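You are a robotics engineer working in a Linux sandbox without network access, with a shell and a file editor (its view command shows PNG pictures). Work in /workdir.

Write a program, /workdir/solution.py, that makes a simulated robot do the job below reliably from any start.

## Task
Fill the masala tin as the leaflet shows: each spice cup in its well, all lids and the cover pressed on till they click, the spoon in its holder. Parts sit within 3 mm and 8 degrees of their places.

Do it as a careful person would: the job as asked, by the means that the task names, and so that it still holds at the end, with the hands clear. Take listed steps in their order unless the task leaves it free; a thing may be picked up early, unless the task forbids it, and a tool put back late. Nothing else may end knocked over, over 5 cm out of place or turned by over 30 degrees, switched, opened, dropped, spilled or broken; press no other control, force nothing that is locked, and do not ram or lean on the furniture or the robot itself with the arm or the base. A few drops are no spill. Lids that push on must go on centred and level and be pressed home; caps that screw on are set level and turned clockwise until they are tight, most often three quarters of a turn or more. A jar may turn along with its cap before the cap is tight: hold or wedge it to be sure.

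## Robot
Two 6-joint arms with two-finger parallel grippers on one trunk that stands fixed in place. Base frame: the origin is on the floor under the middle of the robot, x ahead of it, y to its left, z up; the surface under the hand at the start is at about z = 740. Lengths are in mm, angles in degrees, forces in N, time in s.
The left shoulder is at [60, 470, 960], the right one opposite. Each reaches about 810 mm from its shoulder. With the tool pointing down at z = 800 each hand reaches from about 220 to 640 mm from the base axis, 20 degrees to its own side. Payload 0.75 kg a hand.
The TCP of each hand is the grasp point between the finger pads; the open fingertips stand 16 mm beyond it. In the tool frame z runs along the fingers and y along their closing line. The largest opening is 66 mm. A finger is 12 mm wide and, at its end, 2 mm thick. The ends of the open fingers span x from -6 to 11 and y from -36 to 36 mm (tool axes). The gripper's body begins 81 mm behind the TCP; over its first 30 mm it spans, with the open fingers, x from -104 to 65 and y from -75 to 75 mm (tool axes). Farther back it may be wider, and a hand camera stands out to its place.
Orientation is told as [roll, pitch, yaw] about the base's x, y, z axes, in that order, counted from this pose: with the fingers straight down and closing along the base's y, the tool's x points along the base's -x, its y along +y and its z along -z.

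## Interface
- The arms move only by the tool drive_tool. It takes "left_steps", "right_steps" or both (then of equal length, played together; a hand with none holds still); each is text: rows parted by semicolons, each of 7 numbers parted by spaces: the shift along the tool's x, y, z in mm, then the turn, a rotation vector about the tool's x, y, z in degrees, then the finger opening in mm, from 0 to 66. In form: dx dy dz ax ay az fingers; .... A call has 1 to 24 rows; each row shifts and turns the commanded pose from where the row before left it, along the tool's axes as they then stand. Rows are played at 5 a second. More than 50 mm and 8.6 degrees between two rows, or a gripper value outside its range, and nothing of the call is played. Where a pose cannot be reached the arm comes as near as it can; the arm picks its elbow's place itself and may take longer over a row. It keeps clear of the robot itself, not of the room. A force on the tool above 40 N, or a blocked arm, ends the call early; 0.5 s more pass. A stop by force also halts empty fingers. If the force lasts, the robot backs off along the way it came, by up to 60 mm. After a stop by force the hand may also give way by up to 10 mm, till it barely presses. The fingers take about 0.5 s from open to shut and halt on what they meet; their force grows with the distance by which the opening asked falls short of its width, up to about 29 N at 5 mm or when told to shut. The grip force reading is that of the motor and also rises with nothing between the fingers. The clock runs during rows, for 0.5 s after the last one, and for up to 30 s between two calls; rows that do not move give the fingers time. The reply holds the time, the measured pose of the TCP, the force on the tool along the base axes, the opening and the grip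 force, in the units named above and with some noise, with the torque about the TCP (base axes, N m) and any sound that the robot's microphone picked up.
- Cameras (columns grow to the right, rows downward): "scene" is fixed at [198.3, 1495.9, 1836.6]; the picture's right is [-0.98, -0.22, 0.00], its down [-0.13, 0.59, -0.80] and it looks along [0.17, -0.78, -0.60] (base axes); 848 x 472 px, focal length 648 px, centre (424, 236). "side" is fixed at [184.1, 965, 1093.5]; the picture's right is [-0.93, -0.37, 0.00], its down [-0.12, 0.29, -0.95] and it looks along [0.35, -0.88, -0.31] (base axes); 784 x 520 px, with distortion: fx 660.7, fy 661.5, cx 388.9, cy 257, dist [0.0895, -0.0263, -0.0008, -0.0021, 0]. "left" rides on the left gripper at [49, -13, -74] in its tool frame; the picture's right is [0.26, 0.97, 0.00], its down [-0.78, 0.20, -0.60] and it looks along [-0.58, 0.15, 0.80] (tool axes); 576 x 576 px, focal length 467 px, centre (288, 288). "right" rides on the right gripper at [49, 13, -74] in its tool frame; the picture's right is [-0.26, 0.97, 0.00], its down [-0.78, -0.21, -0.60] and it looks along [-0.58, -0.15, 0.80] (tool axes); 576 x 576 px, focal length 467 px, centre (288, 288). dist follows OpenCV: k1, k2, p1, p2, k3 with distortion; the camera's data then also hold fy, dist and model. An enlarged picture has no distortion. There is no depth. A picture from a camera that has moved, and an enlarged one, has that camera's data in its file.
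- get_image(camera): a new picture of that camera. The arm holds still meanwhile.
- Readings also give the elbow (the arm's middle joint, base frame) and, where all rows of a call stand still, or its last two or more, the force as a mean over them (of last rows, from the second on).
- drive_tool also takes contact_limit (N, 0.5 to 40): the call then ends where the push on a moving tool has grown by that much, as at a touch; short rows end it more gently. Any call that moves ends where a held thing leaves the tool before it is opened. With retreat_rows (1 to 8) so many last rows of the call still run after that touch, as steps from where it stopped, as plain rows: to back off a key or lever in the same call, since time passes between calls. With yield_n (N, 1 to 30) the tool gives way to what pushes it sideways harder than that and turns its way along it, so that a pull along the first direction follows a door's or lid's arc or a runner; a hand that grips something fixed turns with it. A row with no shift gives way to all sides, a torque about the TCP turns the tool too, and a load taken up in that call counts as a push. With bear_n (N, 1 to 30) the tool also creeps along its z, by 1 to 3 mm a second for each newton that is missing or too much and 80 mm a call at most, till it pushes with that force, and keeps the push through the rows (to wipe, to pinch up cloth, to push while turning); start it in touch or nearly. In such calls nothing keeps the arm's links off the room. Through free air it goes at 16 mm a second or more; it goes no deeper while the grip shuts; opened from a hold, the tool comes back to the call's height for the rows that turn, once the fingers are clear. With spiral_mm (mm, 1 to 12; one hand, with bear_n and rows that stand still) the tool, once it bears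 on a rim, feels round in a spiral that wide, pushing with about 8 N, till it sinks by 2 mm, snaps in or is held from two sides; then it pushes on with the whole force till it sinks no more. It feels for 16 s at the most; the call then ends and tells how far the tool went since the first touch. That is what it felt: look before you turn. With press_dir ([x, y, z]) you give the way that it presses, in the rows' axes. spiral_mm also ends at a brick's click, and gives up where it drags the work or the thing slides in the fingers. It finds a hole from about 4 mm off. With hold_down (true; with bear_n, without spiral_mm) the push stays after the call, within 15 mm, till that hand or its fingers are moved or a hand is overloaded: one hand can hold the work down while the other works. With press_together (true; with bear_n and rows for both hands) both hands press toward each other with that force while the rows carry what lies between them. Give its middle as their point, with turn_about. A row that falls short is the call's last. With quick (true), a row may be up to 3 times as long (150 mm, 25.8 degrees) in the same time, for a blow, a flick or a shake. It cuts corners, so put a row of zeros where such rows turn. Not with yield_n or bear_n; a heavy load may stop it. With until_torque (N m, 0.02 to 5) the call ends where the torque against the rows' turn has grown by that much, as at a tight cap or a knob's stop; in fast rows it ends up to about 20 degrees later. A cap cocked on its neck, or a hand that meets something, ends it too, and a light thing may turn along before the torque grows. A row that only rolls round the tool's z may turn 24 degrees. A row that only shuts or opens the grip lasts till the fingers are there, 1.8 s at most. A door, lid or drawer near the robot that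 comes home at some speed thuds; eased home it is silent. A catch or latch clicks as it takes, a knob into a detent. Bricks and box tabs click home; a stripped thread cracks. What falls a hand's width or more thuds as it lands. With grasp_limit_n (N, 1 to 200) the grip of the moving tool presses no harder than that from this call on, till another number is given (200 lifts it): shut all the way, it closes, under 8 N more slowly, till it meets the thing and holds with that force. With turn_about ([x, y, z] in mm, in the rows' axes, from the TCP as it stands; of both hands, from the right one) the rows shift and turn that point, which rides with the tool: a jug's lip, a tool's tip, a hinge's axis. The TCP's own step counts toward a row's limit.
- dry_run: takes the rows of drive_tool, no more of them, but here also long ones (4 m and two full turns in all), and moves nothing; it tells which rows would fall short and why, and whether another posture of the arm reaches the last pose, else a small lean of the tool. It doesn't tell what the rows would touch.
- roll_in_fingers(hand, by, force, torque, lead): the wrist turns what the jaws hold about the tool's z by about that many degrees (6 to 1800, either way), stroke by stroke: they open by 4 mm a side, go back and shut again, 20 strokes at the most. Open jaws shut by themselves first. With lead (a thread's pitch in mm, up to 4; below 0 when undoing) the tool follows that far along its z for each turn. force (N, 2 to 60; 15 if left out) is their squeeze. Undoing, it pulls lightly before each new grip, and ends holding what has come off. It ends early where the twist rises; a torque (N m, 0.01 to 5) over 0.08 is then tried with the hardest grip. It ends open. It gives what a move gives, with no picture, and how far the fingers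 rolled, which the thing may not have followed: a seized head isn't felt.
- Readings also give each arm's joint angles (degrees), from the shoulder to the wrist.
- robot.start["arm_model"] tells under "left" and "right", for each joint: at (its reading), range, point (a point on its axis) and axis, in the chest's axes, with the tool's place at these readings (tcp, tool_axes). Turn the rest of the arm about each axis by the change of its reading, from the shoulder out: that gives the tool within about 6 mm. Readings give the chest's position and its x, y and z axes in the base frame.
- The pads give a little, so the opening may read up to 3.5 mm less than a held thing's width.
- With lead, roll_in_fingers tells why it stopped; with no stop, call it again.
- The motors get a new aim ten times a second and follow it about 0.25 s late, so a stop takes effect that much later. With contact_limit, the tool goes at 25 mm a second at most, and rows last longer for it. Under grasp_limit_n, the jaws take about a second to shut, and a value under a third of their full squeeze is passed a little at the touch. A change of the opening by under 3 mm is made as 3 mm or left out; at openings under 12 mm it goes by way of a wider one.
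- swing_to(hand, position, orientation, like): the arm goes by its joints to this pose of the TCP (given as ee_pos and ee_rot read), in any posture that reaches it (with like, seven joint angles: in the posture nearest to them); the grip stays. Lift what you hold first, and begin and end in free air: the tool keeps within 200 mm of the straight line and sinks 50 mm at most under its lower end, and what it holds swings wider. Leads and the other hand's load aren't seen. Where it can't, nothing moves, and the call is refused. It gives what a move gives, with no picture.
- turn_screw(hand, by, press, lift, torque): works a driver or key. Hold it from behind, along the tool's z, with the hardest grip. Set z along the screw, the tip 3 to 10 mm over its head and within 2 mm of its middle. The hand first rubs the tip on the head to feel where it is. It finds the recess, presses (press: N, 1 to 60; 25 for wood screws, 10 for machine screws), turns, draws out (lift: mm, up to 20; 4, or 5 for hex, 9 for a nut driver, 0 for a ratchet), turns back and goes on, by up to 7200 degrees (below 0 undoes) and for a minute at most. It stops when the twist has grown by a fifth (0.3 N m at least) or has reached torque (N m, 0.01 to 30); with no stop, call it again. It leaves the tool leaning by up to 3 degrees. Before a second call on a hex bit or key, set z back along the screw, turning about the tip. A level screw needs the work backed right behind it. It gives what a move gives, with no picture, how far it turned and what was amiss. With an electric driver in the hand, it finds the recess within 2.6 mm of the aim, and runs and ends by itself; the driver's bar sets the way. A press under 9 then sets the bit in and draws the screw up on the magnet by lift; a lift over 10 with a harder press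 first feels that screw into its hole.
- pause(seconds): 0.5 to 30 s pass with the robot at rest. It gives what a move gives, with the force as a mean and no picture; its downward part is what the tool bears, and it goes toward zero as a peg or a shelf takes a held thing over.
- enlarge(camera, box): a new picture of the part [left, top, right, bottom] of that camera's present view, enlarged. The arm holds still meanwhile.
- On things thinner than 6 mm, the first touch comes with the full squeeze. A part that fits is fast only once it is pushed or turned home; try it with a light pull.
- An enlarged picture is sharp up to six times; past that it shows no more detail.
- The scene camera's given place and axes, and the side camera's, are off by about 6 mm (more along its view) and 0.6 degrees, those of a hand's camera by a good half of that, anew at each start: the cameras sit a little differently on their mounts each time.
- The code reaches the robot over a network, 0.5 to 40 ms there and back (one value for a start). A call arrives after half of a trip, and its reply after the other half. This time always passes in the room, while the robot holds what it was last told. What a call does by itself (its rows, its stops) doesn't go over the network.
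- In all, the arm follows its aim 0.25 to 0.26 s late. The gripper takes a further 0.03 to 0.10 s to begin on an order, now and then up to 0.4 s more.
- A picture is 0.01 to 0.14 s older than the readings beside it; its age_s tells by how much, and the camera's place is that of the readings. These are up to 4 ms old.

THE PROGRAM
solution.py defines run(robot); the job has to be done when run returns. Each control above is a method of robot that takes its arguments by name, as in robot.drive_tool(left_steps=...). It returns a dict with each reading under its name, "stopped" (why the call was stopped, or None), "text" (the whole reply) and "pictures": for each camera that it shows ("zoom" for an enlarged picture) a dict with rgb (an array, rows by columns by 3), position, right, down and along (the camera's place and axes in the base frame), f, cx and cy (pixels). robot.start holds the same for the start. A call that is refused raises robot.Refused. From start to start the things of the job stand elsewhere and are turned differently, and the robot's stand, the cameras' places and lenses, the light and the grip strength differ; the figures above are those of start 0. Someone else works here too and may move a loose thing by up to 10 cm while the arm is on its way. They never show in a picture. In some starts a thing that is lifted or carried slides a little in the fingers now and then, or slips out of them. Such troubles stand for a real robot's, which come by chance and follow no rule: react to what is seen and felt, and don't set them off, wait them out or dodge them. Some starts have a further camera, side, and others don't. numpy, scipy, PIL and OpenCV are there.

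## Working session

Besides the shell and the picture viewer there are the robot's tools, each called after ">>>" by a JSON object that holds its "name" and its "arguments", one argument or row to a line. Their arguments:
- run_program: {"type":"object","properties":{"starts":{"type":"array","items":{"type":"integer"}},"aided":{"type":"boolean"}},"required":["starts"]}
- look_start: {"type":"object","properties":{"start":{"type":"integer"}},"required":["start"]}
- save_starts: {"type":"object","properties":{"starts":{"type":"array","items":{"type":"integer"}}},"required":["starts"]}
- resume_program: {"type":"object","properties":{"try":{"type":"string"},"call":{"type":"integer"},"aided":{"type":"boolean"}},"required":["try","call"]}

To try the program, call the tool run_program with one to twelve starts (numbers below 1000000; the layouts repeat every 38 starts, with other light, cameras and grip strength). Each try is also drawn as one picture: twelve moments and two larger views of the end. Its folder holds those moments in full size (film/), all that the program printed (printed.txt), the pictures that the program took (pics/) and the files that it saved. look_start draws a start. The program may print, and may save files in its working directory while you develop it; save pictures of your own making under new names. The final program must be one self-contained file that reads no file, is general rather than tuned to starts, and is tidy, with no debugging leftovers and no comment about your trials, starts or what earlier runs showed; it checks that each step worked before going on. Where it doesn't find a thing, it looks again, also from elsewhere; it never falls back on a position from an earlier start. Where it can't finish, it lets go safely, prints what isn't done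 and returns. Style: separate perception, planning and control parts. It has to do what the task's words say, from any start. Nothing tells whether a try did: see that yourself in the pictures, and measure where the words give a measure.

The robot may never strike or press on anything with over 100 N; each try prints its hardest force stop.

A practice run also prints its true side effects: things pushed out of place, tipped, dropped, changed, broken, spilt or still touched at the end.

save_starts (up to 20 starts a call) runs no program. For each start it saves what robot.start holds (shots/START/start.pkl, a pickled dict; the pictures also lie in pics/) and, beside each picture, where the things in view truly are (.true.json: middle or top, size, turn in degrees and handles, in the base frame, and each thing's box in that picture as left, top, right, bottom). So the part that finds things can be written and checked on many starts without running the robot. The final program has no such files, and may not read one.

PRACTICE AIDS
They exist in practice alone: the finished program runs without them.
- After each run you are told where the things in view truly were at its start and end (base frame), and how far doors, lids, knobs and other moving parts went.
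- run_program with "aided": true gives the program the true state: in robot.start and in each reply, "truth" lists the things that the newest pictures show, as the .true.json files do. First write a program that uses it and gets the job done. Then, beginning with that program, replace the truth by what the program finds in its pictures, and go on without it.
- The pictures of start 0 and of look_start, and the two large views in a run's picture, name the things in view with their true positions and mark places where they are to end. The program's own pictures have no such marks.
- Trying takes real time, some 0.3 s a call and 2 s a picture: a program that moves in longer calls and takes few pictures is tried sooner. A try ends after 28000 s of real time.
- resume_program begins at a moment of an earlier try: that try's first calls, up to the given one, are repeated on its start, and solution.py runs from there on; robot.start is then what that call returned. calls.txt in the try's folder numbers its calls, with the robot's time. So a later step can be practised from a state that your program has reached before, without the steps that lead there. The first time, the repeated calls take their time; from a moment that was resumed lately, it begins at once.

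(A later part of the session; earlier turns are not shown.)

```bash
cd /workdir && cat src/26_scene.py src/30_planning.py
```

```text
# ---- The scene

class Scene:
    """Where the things are, what is bare table, and what else stands up from it."""

    def __init__(self):
        self.tin, self.cover, self.spoon = Tin(), Cover(), Spoon()
        self.cups = {well: Cup(spice) for spice, well in LEAFLET}
        self.lids = [Lid() for _ in LEAFLET]
        self.groups = [list(self.cups.values()), self.lids, [self.cover], [self.spoon]]
        self.holder_known = False  # the wells look the same every sixth of a turn; only the holder tells the turn
        self.edge = np.inf  # x of the table's near edge
        self.room = np.zeros(GRID.shape[:2])
        self.easel = np.empty((0, 5))

    def known(self, but=()):
        things = itertools.chain([self.tin], *self.groups)
        return [thing for thing in things if thing.pose is not None and thing not in but]

    def under(self, seat):
        return [cup for cup in self.cups.values() if cup.pose is not None and apart(cup.pose, seat) < 10]

    def find(self, things, views):
        """Looks all over some views for things of one kind. Tells whether all were found."""
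        first, found = things[0], []
        sightings = [(view, first.sight(view, spot)) for view in views for spot in first.spots(view)]
        for thing in things:
            taken = [other for other in self.known(but=things) + found if type(other) is type(thing)]
            if thing.name == 'rock salt cup':  # an empty steel well looks just like it
                taken.append(self.tin)
            options = {}
            for view, seen in sightings:
                if seen and all(apart(seen.pose, other.pose) > other.radius + 8 for other in taken):
                    unlikeness = thing.unlikeness(view, seen.pose)
                    if unlikeness < 1:
                        options[seen] = seen.score - 0.2 * unlikeness - gap(view.pose, seen.pose)[0] / 2500
            if options:
                thing.pose = max(options, key=options.get).pose
                found.append(thing)
            note('  find', thing.name, len(options), options and at(thing.pose).round())  # DEV
        return len(found) == len(things)

    def locate(self, thing, view):
        """Brings a thing's pose up to date from a view. Tells whether the view shows it."""
        seen = thing.sight(view, at(thing.pose))
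        note('  locate', thing.name, seen and (round(seen.support, 2), at(seen.pose), round(tilt(seen.pose), 1)))  # DEV
        if seen and seen.support > thing.least_support + 0.08 and thing.unlikeness(view, seen.pose) < 1:
            thing.pose = seen.pose
            return True
        return self.find([thing], [view])

    def track_tin(self, view, spread=(3, 3, 2, 0.5, 0.5, 1.5)):
        """Brings the tin's pose up to date from a view, and gives the sighting; None if the view doesn't show it."""
        tin = self.tin
        seen = fit(tin.outline, [view], level(tin.pose), spread)
        note('  tin', round(seen.support, 2), round(seen.share, 2), at(seen.pose), round(heading(seen.pose[:3, 0]), 1), round(tilt(seen.pose), 1))  # DEV
        if not seen.good(0.45, 0.05):
            sightings = [tin.sight(view, spot) for spot in [at(tin.pose), *tin.spots(view)]]
            seen = max(filter(None, sightings), key=lambda sighting: sighting.score, default=None)
            note('  tin again', seen and (round(seen.support, 2), round(seen.share, 2), at(seen.pose), round(heading(seen.pose[:3, 0]), 1)))  # DEV
            if not seen:
                return None
        distance, angle = gap(seen.pose, tin.pose)
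        self.holder_known &= distance < 25 and angle < 12
        tin.move(seen.pose)
        for pose in () if self.holder_known else seen.pose @ spun(range(0, 360, 60)):
            if len(tin.holder_outline(at(inverse(pose) @ view.pose))) > 35:
                if fit(tin.holder_outline, [view], pose, (1, 1, 0.3, 0, 0, 0), 12).good(0.45, 0.8):
                    tin.move(pose)
                    self.holder_known = True
                    note('  holder', heading(pose[:3, 0]))  # DEV
        return seen

    def map_table(self, views):
        """Tells bare wood from the mats, the floor and the leaflet on its easel."""
        in_view, seen, wood, paper = np.zeros((4, *GRID.shape[:2]))
        for model in {view.model for view in views}:
            tints, masks = [], []
            for view in (copy.copy(view) for view in views if view.model is model):
                in_view += view.from_above(TABLE)[1]
                for thing in self.known():
                    view.hide(at(thing.pose, lathe(*((thing.radius + 5, z) for z in (-thing.below, thing.above)))))
                view.hide(at(self.tin.pose, Tin.holder + lathe((14, 0), (14, -36))))
                colours, shown = view.from_above(TABLE)
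                tints.append(np.log(colours + 3) @ np.float32([[1, 0, 1 / 3], [-1, -1, 1 / 3], [0, 1, 1 / 3]]))
                masks.append(shown)
            tints, masks = np.array(tints), np.array(masks)
            warm = masks & (tints[..., 0] - tints[..., 1] > 0.35)
            red, blue, light = np.moveaxis(tints - np.median(tints[warm], 0), -1, 0)
            seen += masks.sum(0)
            wood += np.sum(masks & (red - blue > -0.2) & (red - blue < 0.4) & (light > -0.9), 0)
            paper += np.sum(masks & (red - blue < -0.3) & (red > -0.4) & (light > 0), 0)
        blocked = cv2.morphologyEx(np.uint8((in_view == 0) | (wood < 0.5 * seen)), cv2.MORPH_OPEN, np.ones((4, 4)))
        edge = np.argmax(blocked[:, np.abs(GRID[0, :, 1]) < 550].mean(1) < 0.25)
        self.edge = GRID[edge, 0, 0]
        blocked[:edge + 8] = 0
        self.room = cv2.distanceTransform(np.pad(1 - blocked[1:-1, 1:-1], 1), cv2.DIST_L2, 0) * CELL
        leaflet = np.uint8((paper > 0.5 * seen) & (wood == 0) & (GRID[..., 0] > self.tin.pose[0, 3]))
        leaflet = cv2.morphologyEx(leaflet, cv2.MORPH_CLOSE, np.ones((25, 25)))
        leaflet = cv2.morphologyEx(leaflet, cv2.MORPH_OPEN, np.ones((9, 75)))
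        heights = np.minimum(1.3 * CELL * np.cumsum(np.maximum.accumulate(leaflet, 0), 0), 240)[::12, ::12]
        self.easel = np.array([(x, y, -np.inf, 17, TABLE + height) for (x, y, _), height
                               in zip(GRID[::12, ::12][heights > 0], heights[heights > 0])]).reshape(-1, 5)

    def room_at(self, points, but=()):
        """How far places on the table are from the mats and from all else on it."""
        cells = np.clip(np.rint((points - GRID[0, 0])[..., :2] / CELL).astype(int), 0, np.subtract(self.room.shape, 1))
        rooms = [norm((points - at(thing.pose))[..., :2], axis=-1) - thing.radius - 8 for thing in self.known(but)]
        return np.min([self.room[cells[..., 0], cells[..., 1]], *rooms], 0)

    def columns(self, but=()):
        """All that stands on the table as upright tubes: x, y, inner and outer radius, top."""
        rows = [(*at(self.tin.pose, Tin.holder)[:2], -np.inf, 8, TABLE + 36)]
        for thing in self.known(but):
            for inner, outer, height in thing.tubes:
                x, y, top = at(thing.pose, UP * height)
                rows.append((x, y, inner or -np.inf, outer, top + outer * np.sin(np.radians(tilt(thing.pose)))))
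        return np.vstack([rows, self.easel])


def pose_in_hand(thing, view, held):
    """How a thing lies between the fingers now, given how it lay before; None if it isn't there."""
    view = view.from_tool()
    same = fit(thing.outline, [view], held, (0.3, 0.2, 0.3, 0.5, 1, 0), 12)
    slid = fit(thing.outline, [view], held, (3, 0.7, 3, 1.5, 6, 0), 300)
    slid = fit(thing.outline, [view], slid.pose, (1, 0.4, 1, 1, 3, 0), 30)
    note('  in hand', round(same.support, 2), round(slid.support, 2), round(slid.share, 2), at(held), at(slid.pose), turn_vector((inverse(held) @ slid.pose)[:3, :3]))  # DEV
    if thing.state == LOWERED and same.support > max(slid.support - 0.1, 0.4):
        return held
    return slid.pose if slid.support > 0.4 else None


# =============================================================================
# Planning
# =============================================================================

TRAVEL_HEIGHT = TABLE + 100  # above all things of the job
FINGERTIPS = np.array([2.5, 0.0, 16.0])


class Handling(NamedTuple):
    height: float  # of the grip, from the thing's origin
    bite: float  # how far the fingertips reach past the grip
    width: float  # the opening as it reads while the thing is held
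    opening: float  # on the way to the grip
    release: float  # the opening that lets go
    squeeze: float  # N
    entry: float  # how far the thing sinks from the mouth of its seat
    drop: float  # how far above its seat it is let go
    press: float  # N at the most, until it clicks


HANDLING = {Cup: Handling(-5, 6, 53, 66, 58, 14, 12, 2, 0), Lid: Handling(10.8, 8, 13.5, 40, 26, 200, 6, 0, 28),
            Cover: Handling(16, 13, 23, 50, 45, 200, 13, 1, 32), Spoon: Handling(0.7, 8, 4, 34, 24, 200, 28, 4, 0)}


def hand_spheres(opening):
    """The hand as spheres in the tool's axes: x, y, z and radius."""
    finger = [(2.5 + side * (4 + flare * h), opening / 2 + 1 + back * h, 16 - h, 1)
              for h in (0, 5, 10, 18, 26, 34, 42) for side in (-1, 1) for flare, back in ((0.33, 0), (0.2, 0.47))]
    half = np.array(finger + [(0, opening / 2 + 16, -60, 30), (0, 55, -104, 40), (0, 20, -104, 40), (45, 15, -88, 30)])
    return np.vstack([half, half * [1, -1, 1, 1], (-50, 0, -112, 32), (-84, 0, -112, 32), (0, 0, -150, 58),
                      (0, 0, -200, 58)])


def spheres_at(tools, spheres):
    return np.swapaxes(tools[..., :3, :3] @ spheres[:, :3].T + tools[..., :3, 3:], -1, -2)


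def crowding(columns, tools, opening):
    """0 where the hand is well clear of the table and of some columns, and the more the nearer it comes."""
    spheres = hand_spheres(opening)
    x, y, z = np.moveaxis(spheres_at(tools, spheres), -1, 0)
    clear = z - TABLE - 2
    for column_x, column_y, inner, outer, top in columns:
        if x.min() - 160 < column_x < x.max() + 160 and y.min() - 160 < column_y < y.max() + 160:
            out = np.hypot(x - column_x, y - column_y)
            beside, over = np.maximum(out - outer, inner - out), z - top
            away = np.hypot(np.maximum(beside, 0), np.maximum(over, 0)) + np.minimum(np.maximum(beside, over), 0)
            clear = np.minimum(clear, away)
    least = np.min(clear - spheres[:, 3], -1)
    return (np.maximum(6 - least, 0) / 4) ** 2 + np.maximum(14 - least, 0) / 40


def strain(model, tools):
    """How near tool poses come to the joints' limits and dead points: 0 when at ease, infinite when beyond."""
    q = model.joints(tools)
    room = np.minimum(q - [-60, -60, 22, -130, 16, -168], [110, 68, 165, 130, 123, 168] - q) / [5, 5, 16, 60, 25, 15]
    return np.where(np.all(room > 0, -1), np.sum(np.clip(1 - room, 0, 1) ** 2, -1), np.inf)


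def effort(model, tools, joints):
    """The largest turn of a joint on the way to tool poses, in right angles."""
    return np.nan_to_num(np.abs(model.joints(tools) - joints), nan=1e3).max(-1) / 90


def awkwardness(arm, columns, tools, opening):
    """The cost of working at tool poses and of coming down to them."""
    model = arm.model
    costs = strain(model, tools) + strain(model, shifted(tools, UP * 90)) + 0.1 * effort(model, tools, arm.joints)
    within = np.isfinite(costs)
    if within.any():
        costs[within] += crowding(columns, tools[within], opening)
    return costs


class Grips:
    """The ways to hold a thing: the fingers close level across it, and the hand leans about their closing line."""

    def __init__(self, thing):
        self.thing, self.handling = thing, HANDLING[type(thing)]
        self.round = not isinstance(thing, Spoon)
        if self.round:
            leans = np.arange(-48, 49, 4)
            sides, self.costs = 0 * leans, (leans / np.where(leans > 0, 40, 30)) ** 2
        else:  # flat on the bowl, with the camera low enough to see the handle
            leans, sides = np.array(list(itertools.product(range(-48, 9, 4), (0, 180)))).T
            self.costs = (leans / 50) ** 2 + (leans < -30)
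        pads = frame(UP * self.handling.bite - FINGERTIPS)
        self.tools = np.array([frame(UP * self.handling.height, about_z(side) @ about_y(lean) @ FINGERS_DOWN) @ pads
                               for lean, side in zip(leans, sides)])

    def picking(self, arm, scene):
        """For each grip: its cost where the thing lies, and the tool's pose. Shutting fingers turn the spoon."""
        spins = np.arange(0, 360, 6) if self.round else np.arange(-36, 37, 4)
        tools = (self.thing.pose @ spun(spins))[:, None] @ self.tools
        costs = awkwardness(arm, scene.columns(but=[self.thing]), tools, self.handling.opening) + self.costs
        if not self.round:
            costs += (spins[:, None] / 36) ** 2
        return costs.min(0), tools[costs.argmin(0), np.arange(len(self.tools))]

    def placing(self, arm, scene, seat, held=None):
        """For each grip, or for the way the thing is held: the cost at a seat, and the turn on it."""
        spins = np.arange(-180, 180, 4)
        seats = shifted(seat, UP * self.handling.drop) @ spun(spins)
        tools = seats[:, None] @ (self.tools if held is None else inverse(held)[None])
        costs = awkwardness(arm, scene.columns(but=[self.thing, *scene.under(seat)]), tools, self.handling.release)
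        if self.round:  # from the outer side the camera sees more of the tin
            costs -= tools[..., :2, 0] @ (at(seat) - at(scene.tin.pose))[:2].clip(-62, 62) / 400
        else:
            costs += np.minimum((spins / 4) ** 2, 8 + np.abs(spins) / 90)[:, None]
        return costs.min(0), spins[costs.argmin(0)]

    def best(self, arm, scene, seat):
        """The cost of bringing the thing to a seat with an arm, the tool's pose to grip it, and its pose in the hand."""
        costs, tools = self.picking(arm, scene)
        costs = costs + self.placing(arm, scene, seat)[0]
        i = np.argmin(costs)
        return costs[i], tools[i], inverse(self.tools[i])


def share_out(arms, scene, lids, seats):
    """For each seat the lid that suits it best, all in all."""
    costs = np.full((len(seats), len(lids)), 1e3)
    for arm in arms:
        picking = np.array([Grips(lid).picking(arm, scene)[0] for lid in lids])
        placing = np.array([Grips(Lid()).placing(arm, scene, seat)[0] for seat in seats])
        costs = np.minimum(costs, np.min(placing[:, None] + picking, -1))
    note('lid costs', costs.round(1))  # DEV
    return {seat: lids[lid] for seat, lid in zip(*linear_sum_assignment(costs))}


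def viewpoints(model, target, distances, pixel=(288, 200), focal=467.0):
    """Tool poses from which the hand's camera has a point at a pixel, and their lines of sight."""
    ray = model.mount[:3, :3] @ unit(np.r_[np.subtract(pixel, 288), focal])
    angles = list(itertools.product(range(-48, 49, 8), range(-24, 25, 12), range(0, 360, 15)))
    turns = np.tile(frame(target), (len(angles), 1, 1))
    turns[:, :3, :3] = Rotation.from_euler('yxz', angles, degrees=True).as_matrix() @ FINGERS_DOWN
    tools = np.vstack([turns @ frame(-at(model.mount) - ray * distance) for distance in distances])
    tools = tools[np.isfinite(strain(model, tools))]
    return tools, tools[:, :3, :3] @ ray


def seat_in_view(model, tool, mouth):
    """The tool pose, moved towards its camera's side until that sees a seat's mouth."""
    tools = [shifted(tool, towards(heading(tool[:3, 0])) * shift) for shift in range(0, 121, 10)]
    rays = [unit(at(inverse(tool @ model.mount), mouth)) for tool in tools]
    return min(zip(tools, rays), key=lambda pair: strain(model, pair[0]) / 10 + max(-pair[1][1], 0.38))[0]


def lift_needed(scene, tools, spheres):
    """By how much tool poses have to be raised for the hand and its load to pass over everything."""
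    x, y, z = np.moveaxis(spheres_at(tools, spheres), -1, 0)
    needed = np.full(z.shape, TRAVEL_HEIGHT)
    for column_x, column_y, _, outer, top in scene.easel[scene.easel[:, 0] < x.max() + 100]:
        near = np.hypot(x - column_x, y - column_y) < outer + spheres[:, 3] + 10
        needed[near] = np.maximum(needed[near], top + 10)
    return np.max(needed + spheres[:, 3] - z, -1).clip(0)


def route(model, scene, start, goal, spheres, held=None):
    """Joint positions from one place to another: high enough, and with a held thing upright."""
    count = int(np.abs(goal - start).max() / 2) + 2
    tools = np.array([model.tool(start + (goal - start) * t) for t in np.linspace(0, 1, count + 1)])
    if held is not None:
        wrists = [at(tool, -UP * model.HAND) for tool in tools]
        tools = np.array([frame(wrist, swing((tool @ held)[:3, 2], UP) @ tool[:3, :3]) @ frame(UP * model.HAND)
                          for tool, wrist in zip(tools, wrists)])
    tools[:, 2, 3] += lift_needed(scene, tools, spheres)
    tools = np.array([model.tool(start), *tools, model.tool(goal)])
    joints = model.joints(tools)
    usable = np.isfinite(joints).all(1)
    tools, joints = tools[usable], np.clip(joints[usable], model.LOWEST + 1.5, model.HIGHEST - 1.5)
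    rows = np.cumsum([0] + [max(distance / 36, angle / 7.5) for distance, angle in map(gap, tools, tools[1:])])
    count = int(rows[-1]) + 1
    marks = np.r_[0.4, np.arange(1, count), count - 0.3, count] / count * rows[-1]
    return np.array([np.interp(marks, rows, column) for column in joints.T]).T


def better_place_for_tin(models, scene):
    """The spot, with a clear straight way to it, where the arms reach the tin best; None if it may stay."""
    here = at(scene.tin.pose)
    spots = np.vstack([here, GRID[::2, ::2][norm(GRID[::2, ::2, :2] - here[:2], axis=-1) < 300] + UP * TABLE])
    ways = here + np.linspace(0, 1, 16)[:, None, None] * (spots - here)
    holder = at(scene.tin.pose, Tin.holder) - here
    along = [scene.tin, *scene.tin.contents]
    room = np.minimum(scene.room_at(ways, but=along) - Tin.radius, scene.room_at(ways + holder, but=along) - 8)
    free = (spots[:, 0] > scene.edge + Tin.radius) & (room[-1] > 10) & np.all(room >= np.minimum(room[0] - 2, 10), 0)
    left, right = (model.distance(spots) for model in models)
    costs = np.hypot(np.maximum(left - 500, 0), np.maximum(right - 540, 0)) + 0.02 * norm(spots - here, axis=1)
    best = np.argmin(np.where(free, costs, np.inf))
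    note('tin place', here, spots[best], costs[0], costs[best], left[best], right[best])  # DEV
    return spots[best] if free[best] and costs[0] > costs[best] + 25 else None


def drag_poses(arm, scene, spot):
    """Cost, start and end of a stroke in which the narrow fingers pull the tin to a spot by its inner wall."""
    tin = scene.tin
    stroke = frame(at(tin.pose), about_z(heading(spot - at(tin.pose))))
    hands = [(abs(lean) / 15, about_z(side) @ about_y(lean) @ FINGERS_DOWN)
             for lean in range(-20, 21, 5) for side in (0, 180)]
    starts = np.array([stroke @ frame([72, 0, 48], axes) @ frame(-FINGERTIPS) for _, axes in hands])
    ends = shifted(starts, spot - at(tin.pose) + 14 * stroke[:3, 0])
    costs = [cost for cost, _ in hands] + awkwardness(arm, scene.columns(), starts, 14) + strain(arm.model, ends)
    i = np.argmin(costs)
    return costs[i], starts[i], ends[i]


def free_spot(arm, scene, thing, near):
    """A seat on the bare table, near a point, where an arm can lay what it holds; None if there is none."""
    spots = GRID[::8, ::8].reshape(-1, 3) + UP * (TABLE + thing.below)
    room = np.minimum(scene.room_at(spots, but=[thing]), spots[:, 0] - scene.edge) - thing.radius
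    spots = spots[(room > 22) & (arm.model.distance(spots) < 600)]
    for spot in spots[np.argsort(norm(spots - near, axis=1))][:200:3]:
        cost, spin = Grips(thing).placing(arm, scene, frame(spot), arm.held)
        if cost[0] < 1:
            return frame(spot, about_z(spin[0]))
    return None
```

```bash
cd /workdir && cat src/40_control.py
```

```text
# =============================================================================
# Control
# =============================================================================


class Setback(Exception):
    """A step didn't work out; it may be tried again."""


class Arm:
    """Drives one arm in joint space, making up for the play that friction gives each joint."""

    STIFFNESS = np.array([2.2, 4.3, 4.3, 2.2, 2.2, 0.8])  # N m a degree

    def __init__(self, robot, side):
        self.robot, self.side = robot, side
        self.nominal = ArmModel(side)
        self.read(robot.start)
        tool, camera = self.nominal.tool(self.joints), camera_pose(robot.start['pictures'][side])
        self.nominal = ArmModel(side, tool[:3, :3].T @ camera[:3, :3])
        self.model = ArmModel(side, self.nominal.camera_axes)
        self.picture_shift = at(tool @ self.nominal.mount) - at(camera)
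        self.bias = np.zeros(6)
        self.opening = 66.0
        self.load = self.held = None  # the thing in the fingers, and its pose in the tool's axes
        self.clicked = False
        self.anchor()

    def read(self, reply):
        self.reply = reply
        axes = Rotation.from_euler('xyz', reply[self.side + '_ee_rot'], degrees=True).as_matrix() @ FINGERS_DOWN
        self.joints = self.nominal.joints(frame(reply[self.side + '_ee_pos'], axes))
        self.width = reply[self.side + '_gripper_width']
        self.force = np.array(reply[self.side + '_wrist_force'])

    @property
    def tool(self):
        return self.model.tool(self.joints)

    def look(self):
        reply = self.robot.get_image(camera=self.side)
        picture = reply['pictures'][self.side]
        tool = shifted(camera_pose(picture), self.picture_shift) @ inverse(self.nominal.mount)
        view = View(picture, self.nominal.joints(tool), self.width, self.model)
        log_view(view, reply)  # DEV
        return view

    def anchor(self):
        """Rows only add to the commanded pose, so it is set outright at first and after a stop."""
        aim = self.joints + self.lead(self.joints, 0)
        tool = self.nominal.tool(aim)
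        angles = Rotation.from_matrix(tool[:3, :3] @ FINGERS_DOWN).as_euler('xyz', degrees=True)
        try:
            self.read(self.robot.swing_to(hand=self.side, position=at(tool).tolist(), orientation=angles.tolist(),
                                          like=list(self.reply[self.side + '_joint angles'])))
            self.aim = aim
        except self.robot.Refused as e:
            note('ANCHOR REFUSED', e)  # DEV
            self.aim = self.joints

    def play(self, aims, opening=None, **options):
        """Sends joint aims as rows."""
        if not np.isfinite(aims).all():
            raise Setback('a pose is beyond reach')
        if opening is not None:
            self.opening = float(np.clip(opening, 0, 66))
        poses = [self.nominal.tool(self.aim)]
        for aim in aims:
            last, pose = poses[-1], self.nominal.tool(aim)
            distance, angle = gap(last, pose)
            count = int(max(distance / 49, angle / 8.5)) + 1
            poses += [blend(last, pose, (i + 1) / count) for i in range(count)]
        steps = [inverse(a) @ b for a, b in zip(poses, poses[1:])]
        rows = [' '.join('%.4f' % v for v in (*at(s), *turn_vector(s[:3, :3]), self.opening)) for s in steps]
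        for first in range(0, len(rows), 24):
            reply = self.robot.drive_tool(**{self.side + '_steps': ';'.join(rows[first:first + 24])}, **options)
            self.read(reply)
            trace(self, aims[-1])  # DEV
            self.clicked |= bool(re.search('heard:.*(snap|click)', reply['text']))
            if reply['stopped']:
                self.anchor()
                raise Setback('the %s arm was stopped: %s' % (self.side, reply['stopped']))
        self.aim = aims[-1]

    def lead(self, joints, way):
        """How far the aim has to be ahead of joints that move the given way (-1 to 1)."""
        lever = self.model.jacobian(joints, (10, 0, -130))[2]
        sag = [0, 0.1, -0.3, 0, 0.06, 0] + lever * [0, 0.143, 0.037, 0.23, 0.23, 0]
        friction = [0.16, 0.11, 0.72, 0.18, 0.19, 0.13] + np.abs(lever) * [0, 0.086, -0.08, 0, 0, 0]
        return sag + way * friction + self.bias

    def follow(self, path, opening=None, free=True, **options):
        """Moves through joint positions. After a move in free air the leads are trimmed."""
        aims, last, way = [], self.joints, np.zeros(6)
        for joints in path:
            way = np.clip(0.5 * way + (joints - last) / 0.15, -1, 1)
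            aims.append(joints + self.lead(joints, way))
            last = joints
        self.play(aims, opening, **options)
        if free:
            self.bias = np.clip(self.bias + 0.5 * (path[-1] - self.joints), -0.8, 0.8)

    def line(self, goal, step=15.0, **options):
        """Moves the tool straight to a pose, slowing down at the end."""
        start = self.tool
        distance, angle = gap(start, goal)
        count = int(max(distance / step, angle / 6)) + 1
        parts = [*(np.arange(1, count) / count), 1 - 0.25 / count, 1]
        self.follow(self.model.joints(np.array([blend(start, goal, t) for t in parts])), **options)

    def settle(self, goal, point=(0, 0, 16), within=(1, 1, 2), tries=4):
        """Brings a point of the tool to its place at the goal, moving as few joints as will do."""
        scale, extra = np.r_[within, 1.2, 1.2, 2.5], np.zeros(6)
        for _ in range(tries):
            tool, before = self.tool, self.joints
            error = np.r_[at(goal, point) - at(tool, point), turn_vector(goal[:3, :3] @ tool[:3, :3].T)] / scale
            if max(norm(error[:2]), abs(error[2]), norm(error[3:])) < 1:
                return
            step = sparse_step(self.model.jacobian(before, point) / scale[:, None], error)
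            aim = before + step + self.lead(before, np.sign(step)) + extra
            self.play([(self.aim + 2 * aim) / 3, aim])
            extra += 0.4 * (before + step - self.joints)

    def rise(self, height, **options):
        """Goes straight up, as far as the arm reaches."""
        goals = [shifted(self.tool, UP * height * part) for part in (1, 0.8, 0.6, 0.4, 0.2, 0)]
        self.line(next(goal for goal in goals if np.isfinite(self.model.joints(goal)).all()), **options)

    def fingers(self, opening, **options):
        """Opens or shuts the fingers, with the joints slack."""
        self.play([self.leaning(np.zeros(3))] * 2, opening, **options)
        self.play([self.aim])

    def press(self, most, point):
        """Pushes straight down, harder and harder, until something clicks; then eases off."""
        for force in np.linspace(8, most, 5):
            if not self.clicked:
                aim = self.leaning(-UP * force, point)
                self.play([(self.aim + aim) / 2, aim, aim])
        aim = self.leaning(np.zeros(3), point)
        self.play([(self.aim + aim) / 2, aim])

    def leaning(self, force, point=(0, 0, 16)):
        """The aim at which a point of the tool, held where it is, pushes with a force."""
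        torque = np.degrees(self.model.jacobian(self.joints, point)[:3].T @ force) / 1000
        return self.joints + torque / self.STIFFNESS + self.lead(self.joints, np.clip(torque, -1, 1))


def sparse_step(jacobian, error, scatter=0.08):
    """The joint step that mends an error best, given that each joint that moves ends a little off."""
    best, least = None, np.inf
    for chosen in itertools.product((0, 1), repeat=6):
        used = jacobian * chosen
        step = np.linalg.solve(used.T @ used + 0.05 * np.eye(6), used.T @ error)
        cost = np.sum((used @ step - error) ** 2) + np.sum((used * scatter) ** 2) + 0.02 * sum(chosen)
        if any(chosen) and cost < least:
            best, least = step, cost
    return best
```

```bash
cd /workdir && cat src/50_job.py; cat dev/devtools.py
```

```text
# =============================================================================
# The job
# =============================================================================

SURVEY = np.array([(17, -14, 104, 0, 105, 0), (10, 15, 72, 0, 99, 0), (32, 15, 72, 0, 99, 0),
                   (55, 15, 72, 0, 99, 0), (55, -14, 104, 0, 105, 0)], float)
WIDER_SURVEY = np.array([(-8, -14, 104, 0, 105, 0), (-12, 20, 64, 0, 92, 0), (4, 20, 64, 0, 88, 0),
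                         (22, 20, 64, 0, 88, 0), (44, 5, 82, 0, 100, 0), (36, -20, 108, 0, 112, 0)], float)
REST = SURVEY[0]


class Job:
    def __init__(self, robot):
        self.arms = [Arm(robot, 'left'), Arm(robot, 'right')]
        self.models = [arm.model for arm in self.arms]
        self.scene = Scene()
        self.tin = self.scene.tin
        self.calibration = Calibration(self.models)
        self.at_work = self.arms[0]
        self.stand = 0  # counts the places where the tin has stood
        self.pressed = set()

    # ---- Moving

    def travel(self, arm, joints, opening=None):
        """Takes an arm through the free air; the other one makes room first."""
        if arm is not self.at_work:
            self.travel(self.at_work, REST)
            self.at_work = arm
        if not np.isfinite(joints).all():
            raise Setback('a pose is beyond reach')
        arm.follow(route(arm.model, self.scene, arm.joints, joints, self.spheres(arm), arm.held), opening)

    @staticmethod
    def spheres(arm):
        load = at(arm.held, arm.load.body[::4]) if arm.load else np.empty((0, 3))
        return np.vstack([hand_spheres(66), np.c_[load, np.zeros(len(load))]])

    def over(self, arm, tool):
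        return shifted(tool, UP * lift_needed(self.scene, tool, self.spheres(arm)))

    def travel_over(self, arm, tool, opening=None):
        self.travel(arm, arm.model.joints(self.over(arm, tool)), opening)

    def nearest_arm(self, point):
        return min(self.arms, key=lambda arm: arm.model.distance(point))

    # ---- Looking

    def look_at(self, arm, point, distances, slant=0.0, like=None, roll=None):
        """A picture of a point from a slant off the vertical, with the joints like some others or the hand so rolled."""
        tools, rays = viewpoints(arm.model, point, distances, (400, 110) if arm.load else (288, 200))
        costs = (np.abs(np.degrees(np.arccos(-rays[:, 2])) - slant) / 30) ** 2 + 0.2 * strain(arm.model, tools)
        costs += lift_needed(self.scene, tools, self.spheres(arm)) + norm(tools[:, :3, 3] - point, axis=1) / 500
        if roll is None:
            costs += 0.4 * effort(arm.model, tools, arm.joints if like is None else like)
        else:
            costs += np.abs(arm.model.joints(tools)[:, 5] - roll) / 40
        if arm.load:
            costs += 200 * (1 - (tools @ arm.held)[:, 2, 2])
        if not len(tools):
            raise Setback('there is no place to look from')
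        self.travel_over(arm, tools[np.argmin(costs)], None if arm.load else 66)
        return self.look_past_load(arm, arm.look())

    @staticmethod
    def look_past_load(arm, view):
        for part in arm.load.opaque if arm.load else ():
            view.hide(at(view.tool @ arm.held, part))
        return view

    def sweep(self, arm, postures):
        views = []
        for joints in postures:
            self.travel(arm, joints, 66)
            views.append(arm.look())
        return views

    def search(self, things, views=()):
        """Finds things of one kind in the views at hand, or else in new ones of the whole table."""
        views = list(views)
        sweeps = itertools.product((WIDER_SURVEY, SURVEY) if views else (SURVEY, WIDER_SURVEY), self.arms)
        while not self.scene.find(things, views):
            postures, arm = next(sweeps, (None, None))
            if arm is None:
                raise Setback('the %s was not found' % things[0].name)
            if not arm.load:
                views += self.sweep(arm, postures)

    def inspect(self, arm, thing, like=None):
        """Takes a close look at a thing; if it isn't there, looks round for it."""
        slant = 45 if isinstance(thing, Spoon) else 20
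        close = (230, 280) if isinstance(thing, Cover) else (170, 200, 240, 300)
        for distances, roll in ((close, None), ((330, 380), 0), ((330, 380), 100)):
            view = self.look_at(arm, at(thing.pose, UP * thing.above / 2), distances, slant, like, roll)
            if self.scene.locate(thing, view):
                return view
        self.search([thing])
        raise Setback('the %s had been moved' % thing.name)

    def find_tin(self, arm):
        """Makes sure of the tin's place and of its turn."""
        for roll in (None, 60, -60):
            if self.scene.track_tin(self.look_at(arm, at(self.tin.pose, UP * 40), (300, 350), roll=roll)):
                return self.find_holder(arm)
        self.search([self.tin])
        self.scene.holder_known = False
        raise Setback('the tin had been moved')

    def find_holder(self, arm):
        places = at(self.tin.pose, 160 * towards([0, 120, 240, 60, 180, 300]) + UP * 36)
        for place in itertools.takewhile(lambda _: not self.scene.holder_known, places):
            self.scene.track_tin(self.look_at(arm, place, (280, 330)))
        if not self.scene.holder_known:
            raise Setback('the spoon holder was not found')

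    def calibrate(self, arm, rolls):
        """Views the tin with the hand rolled several ways, to learn where hand and camera truly are."""
        for roll in rolls:
            before = self.tin.pose
            view = self.look_at(arm, at(before, UP * 40), (230, 280, 330), roll=roll)
            seen = self.scene.track_tin(view, Tin.spread)
            if seen and seen.share > 0.3:
                self.stand += apart(seen.pose, before) > 25
                self.calibration.add(view, seen, self.stand)
                self.refit([view], self.tin.pose)

    def refit(self, views, tin):
        """Solves the calibration anew, and sets the tin where the first of the views then shows it."""
        relative = inverse(views[0].pose) @ tin
        self.calibration.solve()
        for view in views:
            view.place()
        self.tin.move(level(views[0].pose @ relative))

    def survey(self):
        left, right = self.arms
        views = self.sweep(right, SURVEY[::-1]) + self.sweep(left, SURVEY)
        for model in self.models:
            self.calibration.add_fingers([view for view in views if view.model is model])
        self.search([self.tin], views)
        for view in sorted(views, key=lambda view: -apart(view.pose, self.tin.pose)):
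            seen = next(filter(None, (self.tin.sight(view, spot) for spot in self.tin.spots(view))), None)
            if seen:
                self.calibration.add(view, seen, self.stand)
                self.refit([view, *views], seen.pose)
        self.calibrate(self.nearest_arm(at(self.tin.pose)), (-100, 0, 100))
        for view in views:
            view.place()
        for group in self.scene.groups:
            self.search(group, views)
        self.scene.map_table(views)
        self.bring_tin_near()
        for arm in (right, left):
            self.calibrate(arm, (-140, -70, 0, 70, 140))
        self.find_holder(left)

    # ---- Handling

    def bring_tin_near(self):
        """Slides the tin to where both hands reach into it."""
        spot = better_place_for_tin(self.models, self.scene)
        if spot is None or any(isinstance(thing, Lid) for thing in self.tin.contents):
            return
        arm = min(self.arms, key=lambda arm: drag_poses(arm, self.scene, spot)[0])
        cost, start, end = drag_poses(arm, self.scene, spot)
        if not np.isfinite(cost):
            return
        before = self.tin.pose
        self.travel_over(arm, start, 66)
        arm.line(shifted(start, UP * 28))
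        if not self.scene.track_tin(arm.look()) or apart(before, self.tin.pose) > 8:
            self.find_tin(arm)
            return self.bring_tin_near()
        arm.fingers(14)
        arm.line(start)
        arm.line(end, step=8, free=False)
        self.tin.move(shifted(self.tin.pose, spot - at(before)))
        self.stand += 1
        arm.line(blend(end, start, 12 / apart(end, start)))
        self.scene.holder_known = False
        self.find_tin(arm)

    def grip(self, arm, thing, seat):
        grips = Grips(thing)
        handling = grips.handling
        cost, tool, held = grips.best(arm, self.scene, seat)
        note('pick', thing.name, arm.side, round(cost, 2), arm.model.joints(tool), 'lean', round(np.degrees(np.arcsin(held[0, 2]))))  # DEV
        if cost > 20:
            raise Setback('there is no way to grip the %s' % thing.name)
        thing.pose, twist = tool @ held, inverse(tool @ held) @ thing.pose
        ahead = frame(UP * (thing.above - handling.height + handling.bite + 10)) @ inverse(held)
        self.travel_over(arm, tool, handling.opening)
        arm.line(thing.pose @ ahead)
        seen = fit(thing.outline, [arm.look()], thing.pose @ twist, (2.5, 2.5, 2, 1.5, 1.5, 0))
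        note('  before grip', round(seen.support, 2), round(seen.share, 2), at(seen.pose) - at(thing.pose), round(tilt(seen.pose), 1))  # DEV
        if not seen.good(0.42, 0.2):
            raise Setback('the %s is no longer under the hand' % thing.name)
        thing.pose = seen.pose
        aligned = seen.pose @ inverse(twist)
        arm.settle(aligned @ ahead, within=(1.5, 1.5, 4))
        arm.line(aligned @ inverse(held), step=6)
        arm.settle(aligned @ inverse(held), within=(1.3, 1.3, 1.3), tries=3)
        arm.fingers(0, grasp_limit_n=handling.squeeze)
        arm.load, arm.held = thing, held
        self.check_width(arm)

    def lift(self, arm):
        arm.load.state = CARRIED
        self.pressed.discard(arm.load)
        arm.rise(25, step=6, free=False)
        arm.rise(25)
        self.check_load(arm)

    @staticmethod
    def gripping(arm):
        width = HANDLING[type(arm.load)].width
        return abs(arm.width - width) < 2.5 + width / 15

    def check_width(self, arm):
        if not self.gripping(arm):
            raise Setback('the fingers do not hold the %s' % arm.load.name)

    def check_load(self, arm):
        """Sees how the load lies in the fingers; gives the view."""
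        self.check_width(arm)
        view = arm.look()
        held = pose_in_hand(arm.load, view, arm.held)
        if held is not None:
            arm.held = held
        arm.load.pose = arm.tool @ arm.held
        return self.look_past_load(arm, view)

    def hover(self, arm, seat, height):
        """Holds the load at a height over its seat, by what the camera shows of both."""
        for _ in range(4):
            before, view = self.tin.pose, self.check_load(arm)
            if lay_over(self.tin.outline, view, before)[-1] > 0.08:
                if not self.scene.track_tin(view) or apart(before, self.tin.pose) > 12 or not self.scene.holder_known:
                    raise Setback('the tin is not where it was')
            goal = self.tin.pose @ shifted(seat, UP * height) @ inverse(arm.held)
            foot = at(arm.held, -UP * arm.load.below)
            off = at(goal, foot) - at(arm.tool, foot)
            note('  hover', height, off, round(gap(goal, arm.tool)[1], 1))  # DEV
            if norm(off) > 6:
                if norm(off[:2]) > 8:
                    arm.line(shifted(goal, UP * max(-off[2], 0)))
                arm.line(goal, step=10)
                continue
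            arm.settle(goal, foot, (0.8, 0.8, 2.5))
            if norm(off) < 3:
                return

    def set_down(self, arm, seat):
        thing = arm.load
        handling = HANDLING[type(thing)]
        cost, spin = Grips(thing).placing(arm, self.scene, self.tin.pose @ seat, arm.held)
        note('place', thing.name, cost, spin)  # DEV
        if cost[0] > 20:
            raise Setback('the hand cannot bring the %s to its seat' % thing.name)
        seat = seat @ spun(spin)[0]
        mouth = at(self.tin.pose @ seat, UP * (handling.entry - thing.below))
        over = self.over(arm, self.tin.pose @ seat @ inverse(arm.held))
        self.travel_over(arm, seat_in_view(arm.model, over, mouth) if isinstance(thing, Spoon) else over)
        thing.state = LOWERED
        for left in reversed(range(4)):
            self.hover(arm, seat, handling.entry + 5)
            goal = self.tin.pose @ shifted(seat, UP * handling.drop) @ inverse(arm.held)
            arm.clicked = False
            arm.line(goal, step=3, free=False)
            note('  lowered', at(arm.tool @ arm.held) - at(goal @ arm.held), arm.force)  # DEV
            self.check_load(arm)
            inside = inverse(self.tin.pose @ seat) @ thing.pose
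            note('  sunk', at(inside), round(tilt(inside), 1))  # DEV
            if not left or arm.clicked or (inside[2, 3] < handling.drop + 4.5 and tilt(inside) < 5):
                return
            arm.rise(handling.entry + 5, step=6, free=False)

    def press_home(self, arm):
        """Presses the load until it clicks. One that stays silent twice had clicked before."""
        thing = arm.load
        arm.press(HANDLING[type(thing)].press, at(arm.held))
        home = arm.clicked or thing in self.pressed
        self.pressed.add(thing)
        return home

    @staticmethod
    def let_go(arm):
        thing = arm.load
        thing.pose = arm.tool @ arm.held
        arm.load = arm.held = None
        arm.fingers(HANDLING[type(thing)].release)
        arm.rise(30, step=8)

    def lay_aside(self, arm):
        seat = free_spot(arm, self.scene, arm.load, at(arm.model.tool(REST)))
        if seat is None:
            raise Setback('there is no room to lay the %s down' % arm.load.name)
        goal = shifted(seat, UP) @ inverse(arm.held)
        self.travel_over(arm, goal)
        arm.line(goal, step=8, free=False)
        self.let_go(arm)

    def sits(self, thing, seat, view):
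        """Tells whether a thing that has just been located in a view sits in its seat."""
        if apart(thing.pose, self.tin.pose @ seat) > 15:
            return False
        pose = thing.pose
        if not self.scene.track_tin(view):
            raise Setback('the tin is not where it was')
        thing.pose, inside = pose, inverse(self.tin.pose) @ pose
        foot = frame(-UP * thing.below)
        distance, angle = gap(inside @ foot, seat @ foot)
        note('confirm', thing.name, at(inside) - at(seat), round(tilt(inside), 1), round(angle, 1))  # DEV
        return distance < 3 and (angle if isinstance(thing, Spoon) else tilt(inside)) < 6

    def choose_arm(self, thing, seat):
        """The better arm to bring a thing to its seat, and its joints at the grip."""
        plans = {arm: Grips(thing).best(arm, self.scene, self.tin.pose @ seat) for arm in self.arms}
        arm = min(plans, key=lambda arm: plans[arm][0])
        if np.isfinite(plans[arm][0]):
            return arm, arm.model.joints(plans[arm][1])
        return self.nearest_arm(at(thing.pose)), None

    def try_to_install(self, thing, seat):
        arm, contents = self.at_work, self.tin.contents
        if arm.load:
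            self.find_tin(arm)
            self.set_down(arm, seat)
        elif thing not in contents:
            self.bring_tin_near()
            arm, joints = self.choose_arm(thing, seat)
            sits = self.sits(thing, seat, self.inspect(arm, thing, joints))
            self.grip(arm, thing, self.tin.pose @ seat)
            arm.clicked = False
            if not sits:
                self.lift(arm)
                self.set_down(arm, seat)
        if arm.load:
            home = not HANDLING[type(thing)].press or self.press_home(arm)
            self.let_go(arm)
            thing.state = SEATED
            if not home:
                raise Setback('the %s did not click' % thing.name)
            contents[thing], thing.pose = seat, self.tin.pose @ seat
        if not self.sits(thing, seat, self.inspect(arm, thing)):
            del contents[thing]
            raise Setback('the %s is not home' % thing.name)
        contents[thing] = frame([*at(inverse(self.tin.pose) @ thing.pose)[:2], seat[2, 3]])

    def recover(self):
        arm = self.at_work
        if arm.load and not self.gripping(arm):
            thing = arm.load
            self.let_go(arm)
            thing.pose = shifted(level(thing.pose), UP * (thing.below + 4))

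    def persist(self, step, *arguments, tries=5):
        """Repeats a step until it works."""
        for left in reversed(range(tries)):
            try:
                self.recover()
                return step(*arguments)
            except Setback as setback:
                note('SETBACK', setback)  # DEV
                print('setback:', setback)  # DEV
                if not left:
                    raise

    def install(self, thing, well=0):
        note('=====', thing.name, well)  # DEV
        self.persist(self.try_to_install, thing, self.tin.seat(thing, well))

    def fill(self):
        scene = self.scene
        self.persist(self.survey, tries=2)
        for well, cup in scene.cups.items():
            self.install(cup, well)
        self.persist(self.bring_tin_near)
        seats = [self.tin.pose @ self.tin.seat(Lid(), well) for well in range(len(Tin.wells))]
        lids = share_out(self.arms, scene, scene.lids, seats)
        for well in scene.cups:
            self.install(lids[well], well)
        self.install(scene.cover)
        self.install(scene.spoon)

    def withdraw(self):
        if self.at_work.load:
            self.lay_aside(self.at_work)
        self.travel(self.at_work, REST, 66)

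    def undone(self):
        return [thing.name for group in self.scene.groups for thing in group if thing not in self.tin.contents]


def run(robot):
    job = Job(robot)
    for step in (job.fill, lambda: job.persist(job.withdraw)):
        try:
            step()
        except (Setback, robot.Refused) as trouble:
            print('Giving up:', trouble)
    print('Not done: ' + ', '.join(job.undone()) if job.undone() else 'The tin is filled and closed.')
import pickle as _pk, time as _time
_T = open('trace.txt', 'w'); _SKIP = ('left', 'right', 'chest', 'clock')
np.set_printoptions(suppress=True, linewidth=250, precision=2)
def note(*a):
    print(*a, file=_T, flush=True)
def trace(arm, aim):
    r = arm.reply; extra = [l for l in r['text'].split('\n') if not l.startswith(_SKIP)]
    note('    %.1f' % r['clock'], arm.side[0], 'tip', at(arm.tool, [0, 0, 16]).round(1), 'lead', (aim - arm.joints).round(2), 'F', arm.force.round(0), 'w', arm.width, r[arm.side + '_gripper_force'], r['stopped'] or '', extra or '')
import sys as _sys
_V = open('views.pkl', 'wb'); _N = [0]; _TRUTH = [[]]
def log_view(view, reply):
    f = _sys._getframe(2); tag = []
    while f and f.f_code.co_name != 'run' and len(tag) < 4: tag.append(f.f_code.co_name); f = f.f_back
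    view.number = _N[0]; _N[0] += 1; _TRUTH[0] = reply.get('truth') or []
    _pk.dump(dict(tag=tag, side=view.model.side, q=view.joints, w=view.width, x=view.model.correction, axes=view.model.camera_axes, truth=reply.get('truth')), _V); _V.flush()
    note('  view', view.number, view.model.side[0], '<'.join(tag))
```

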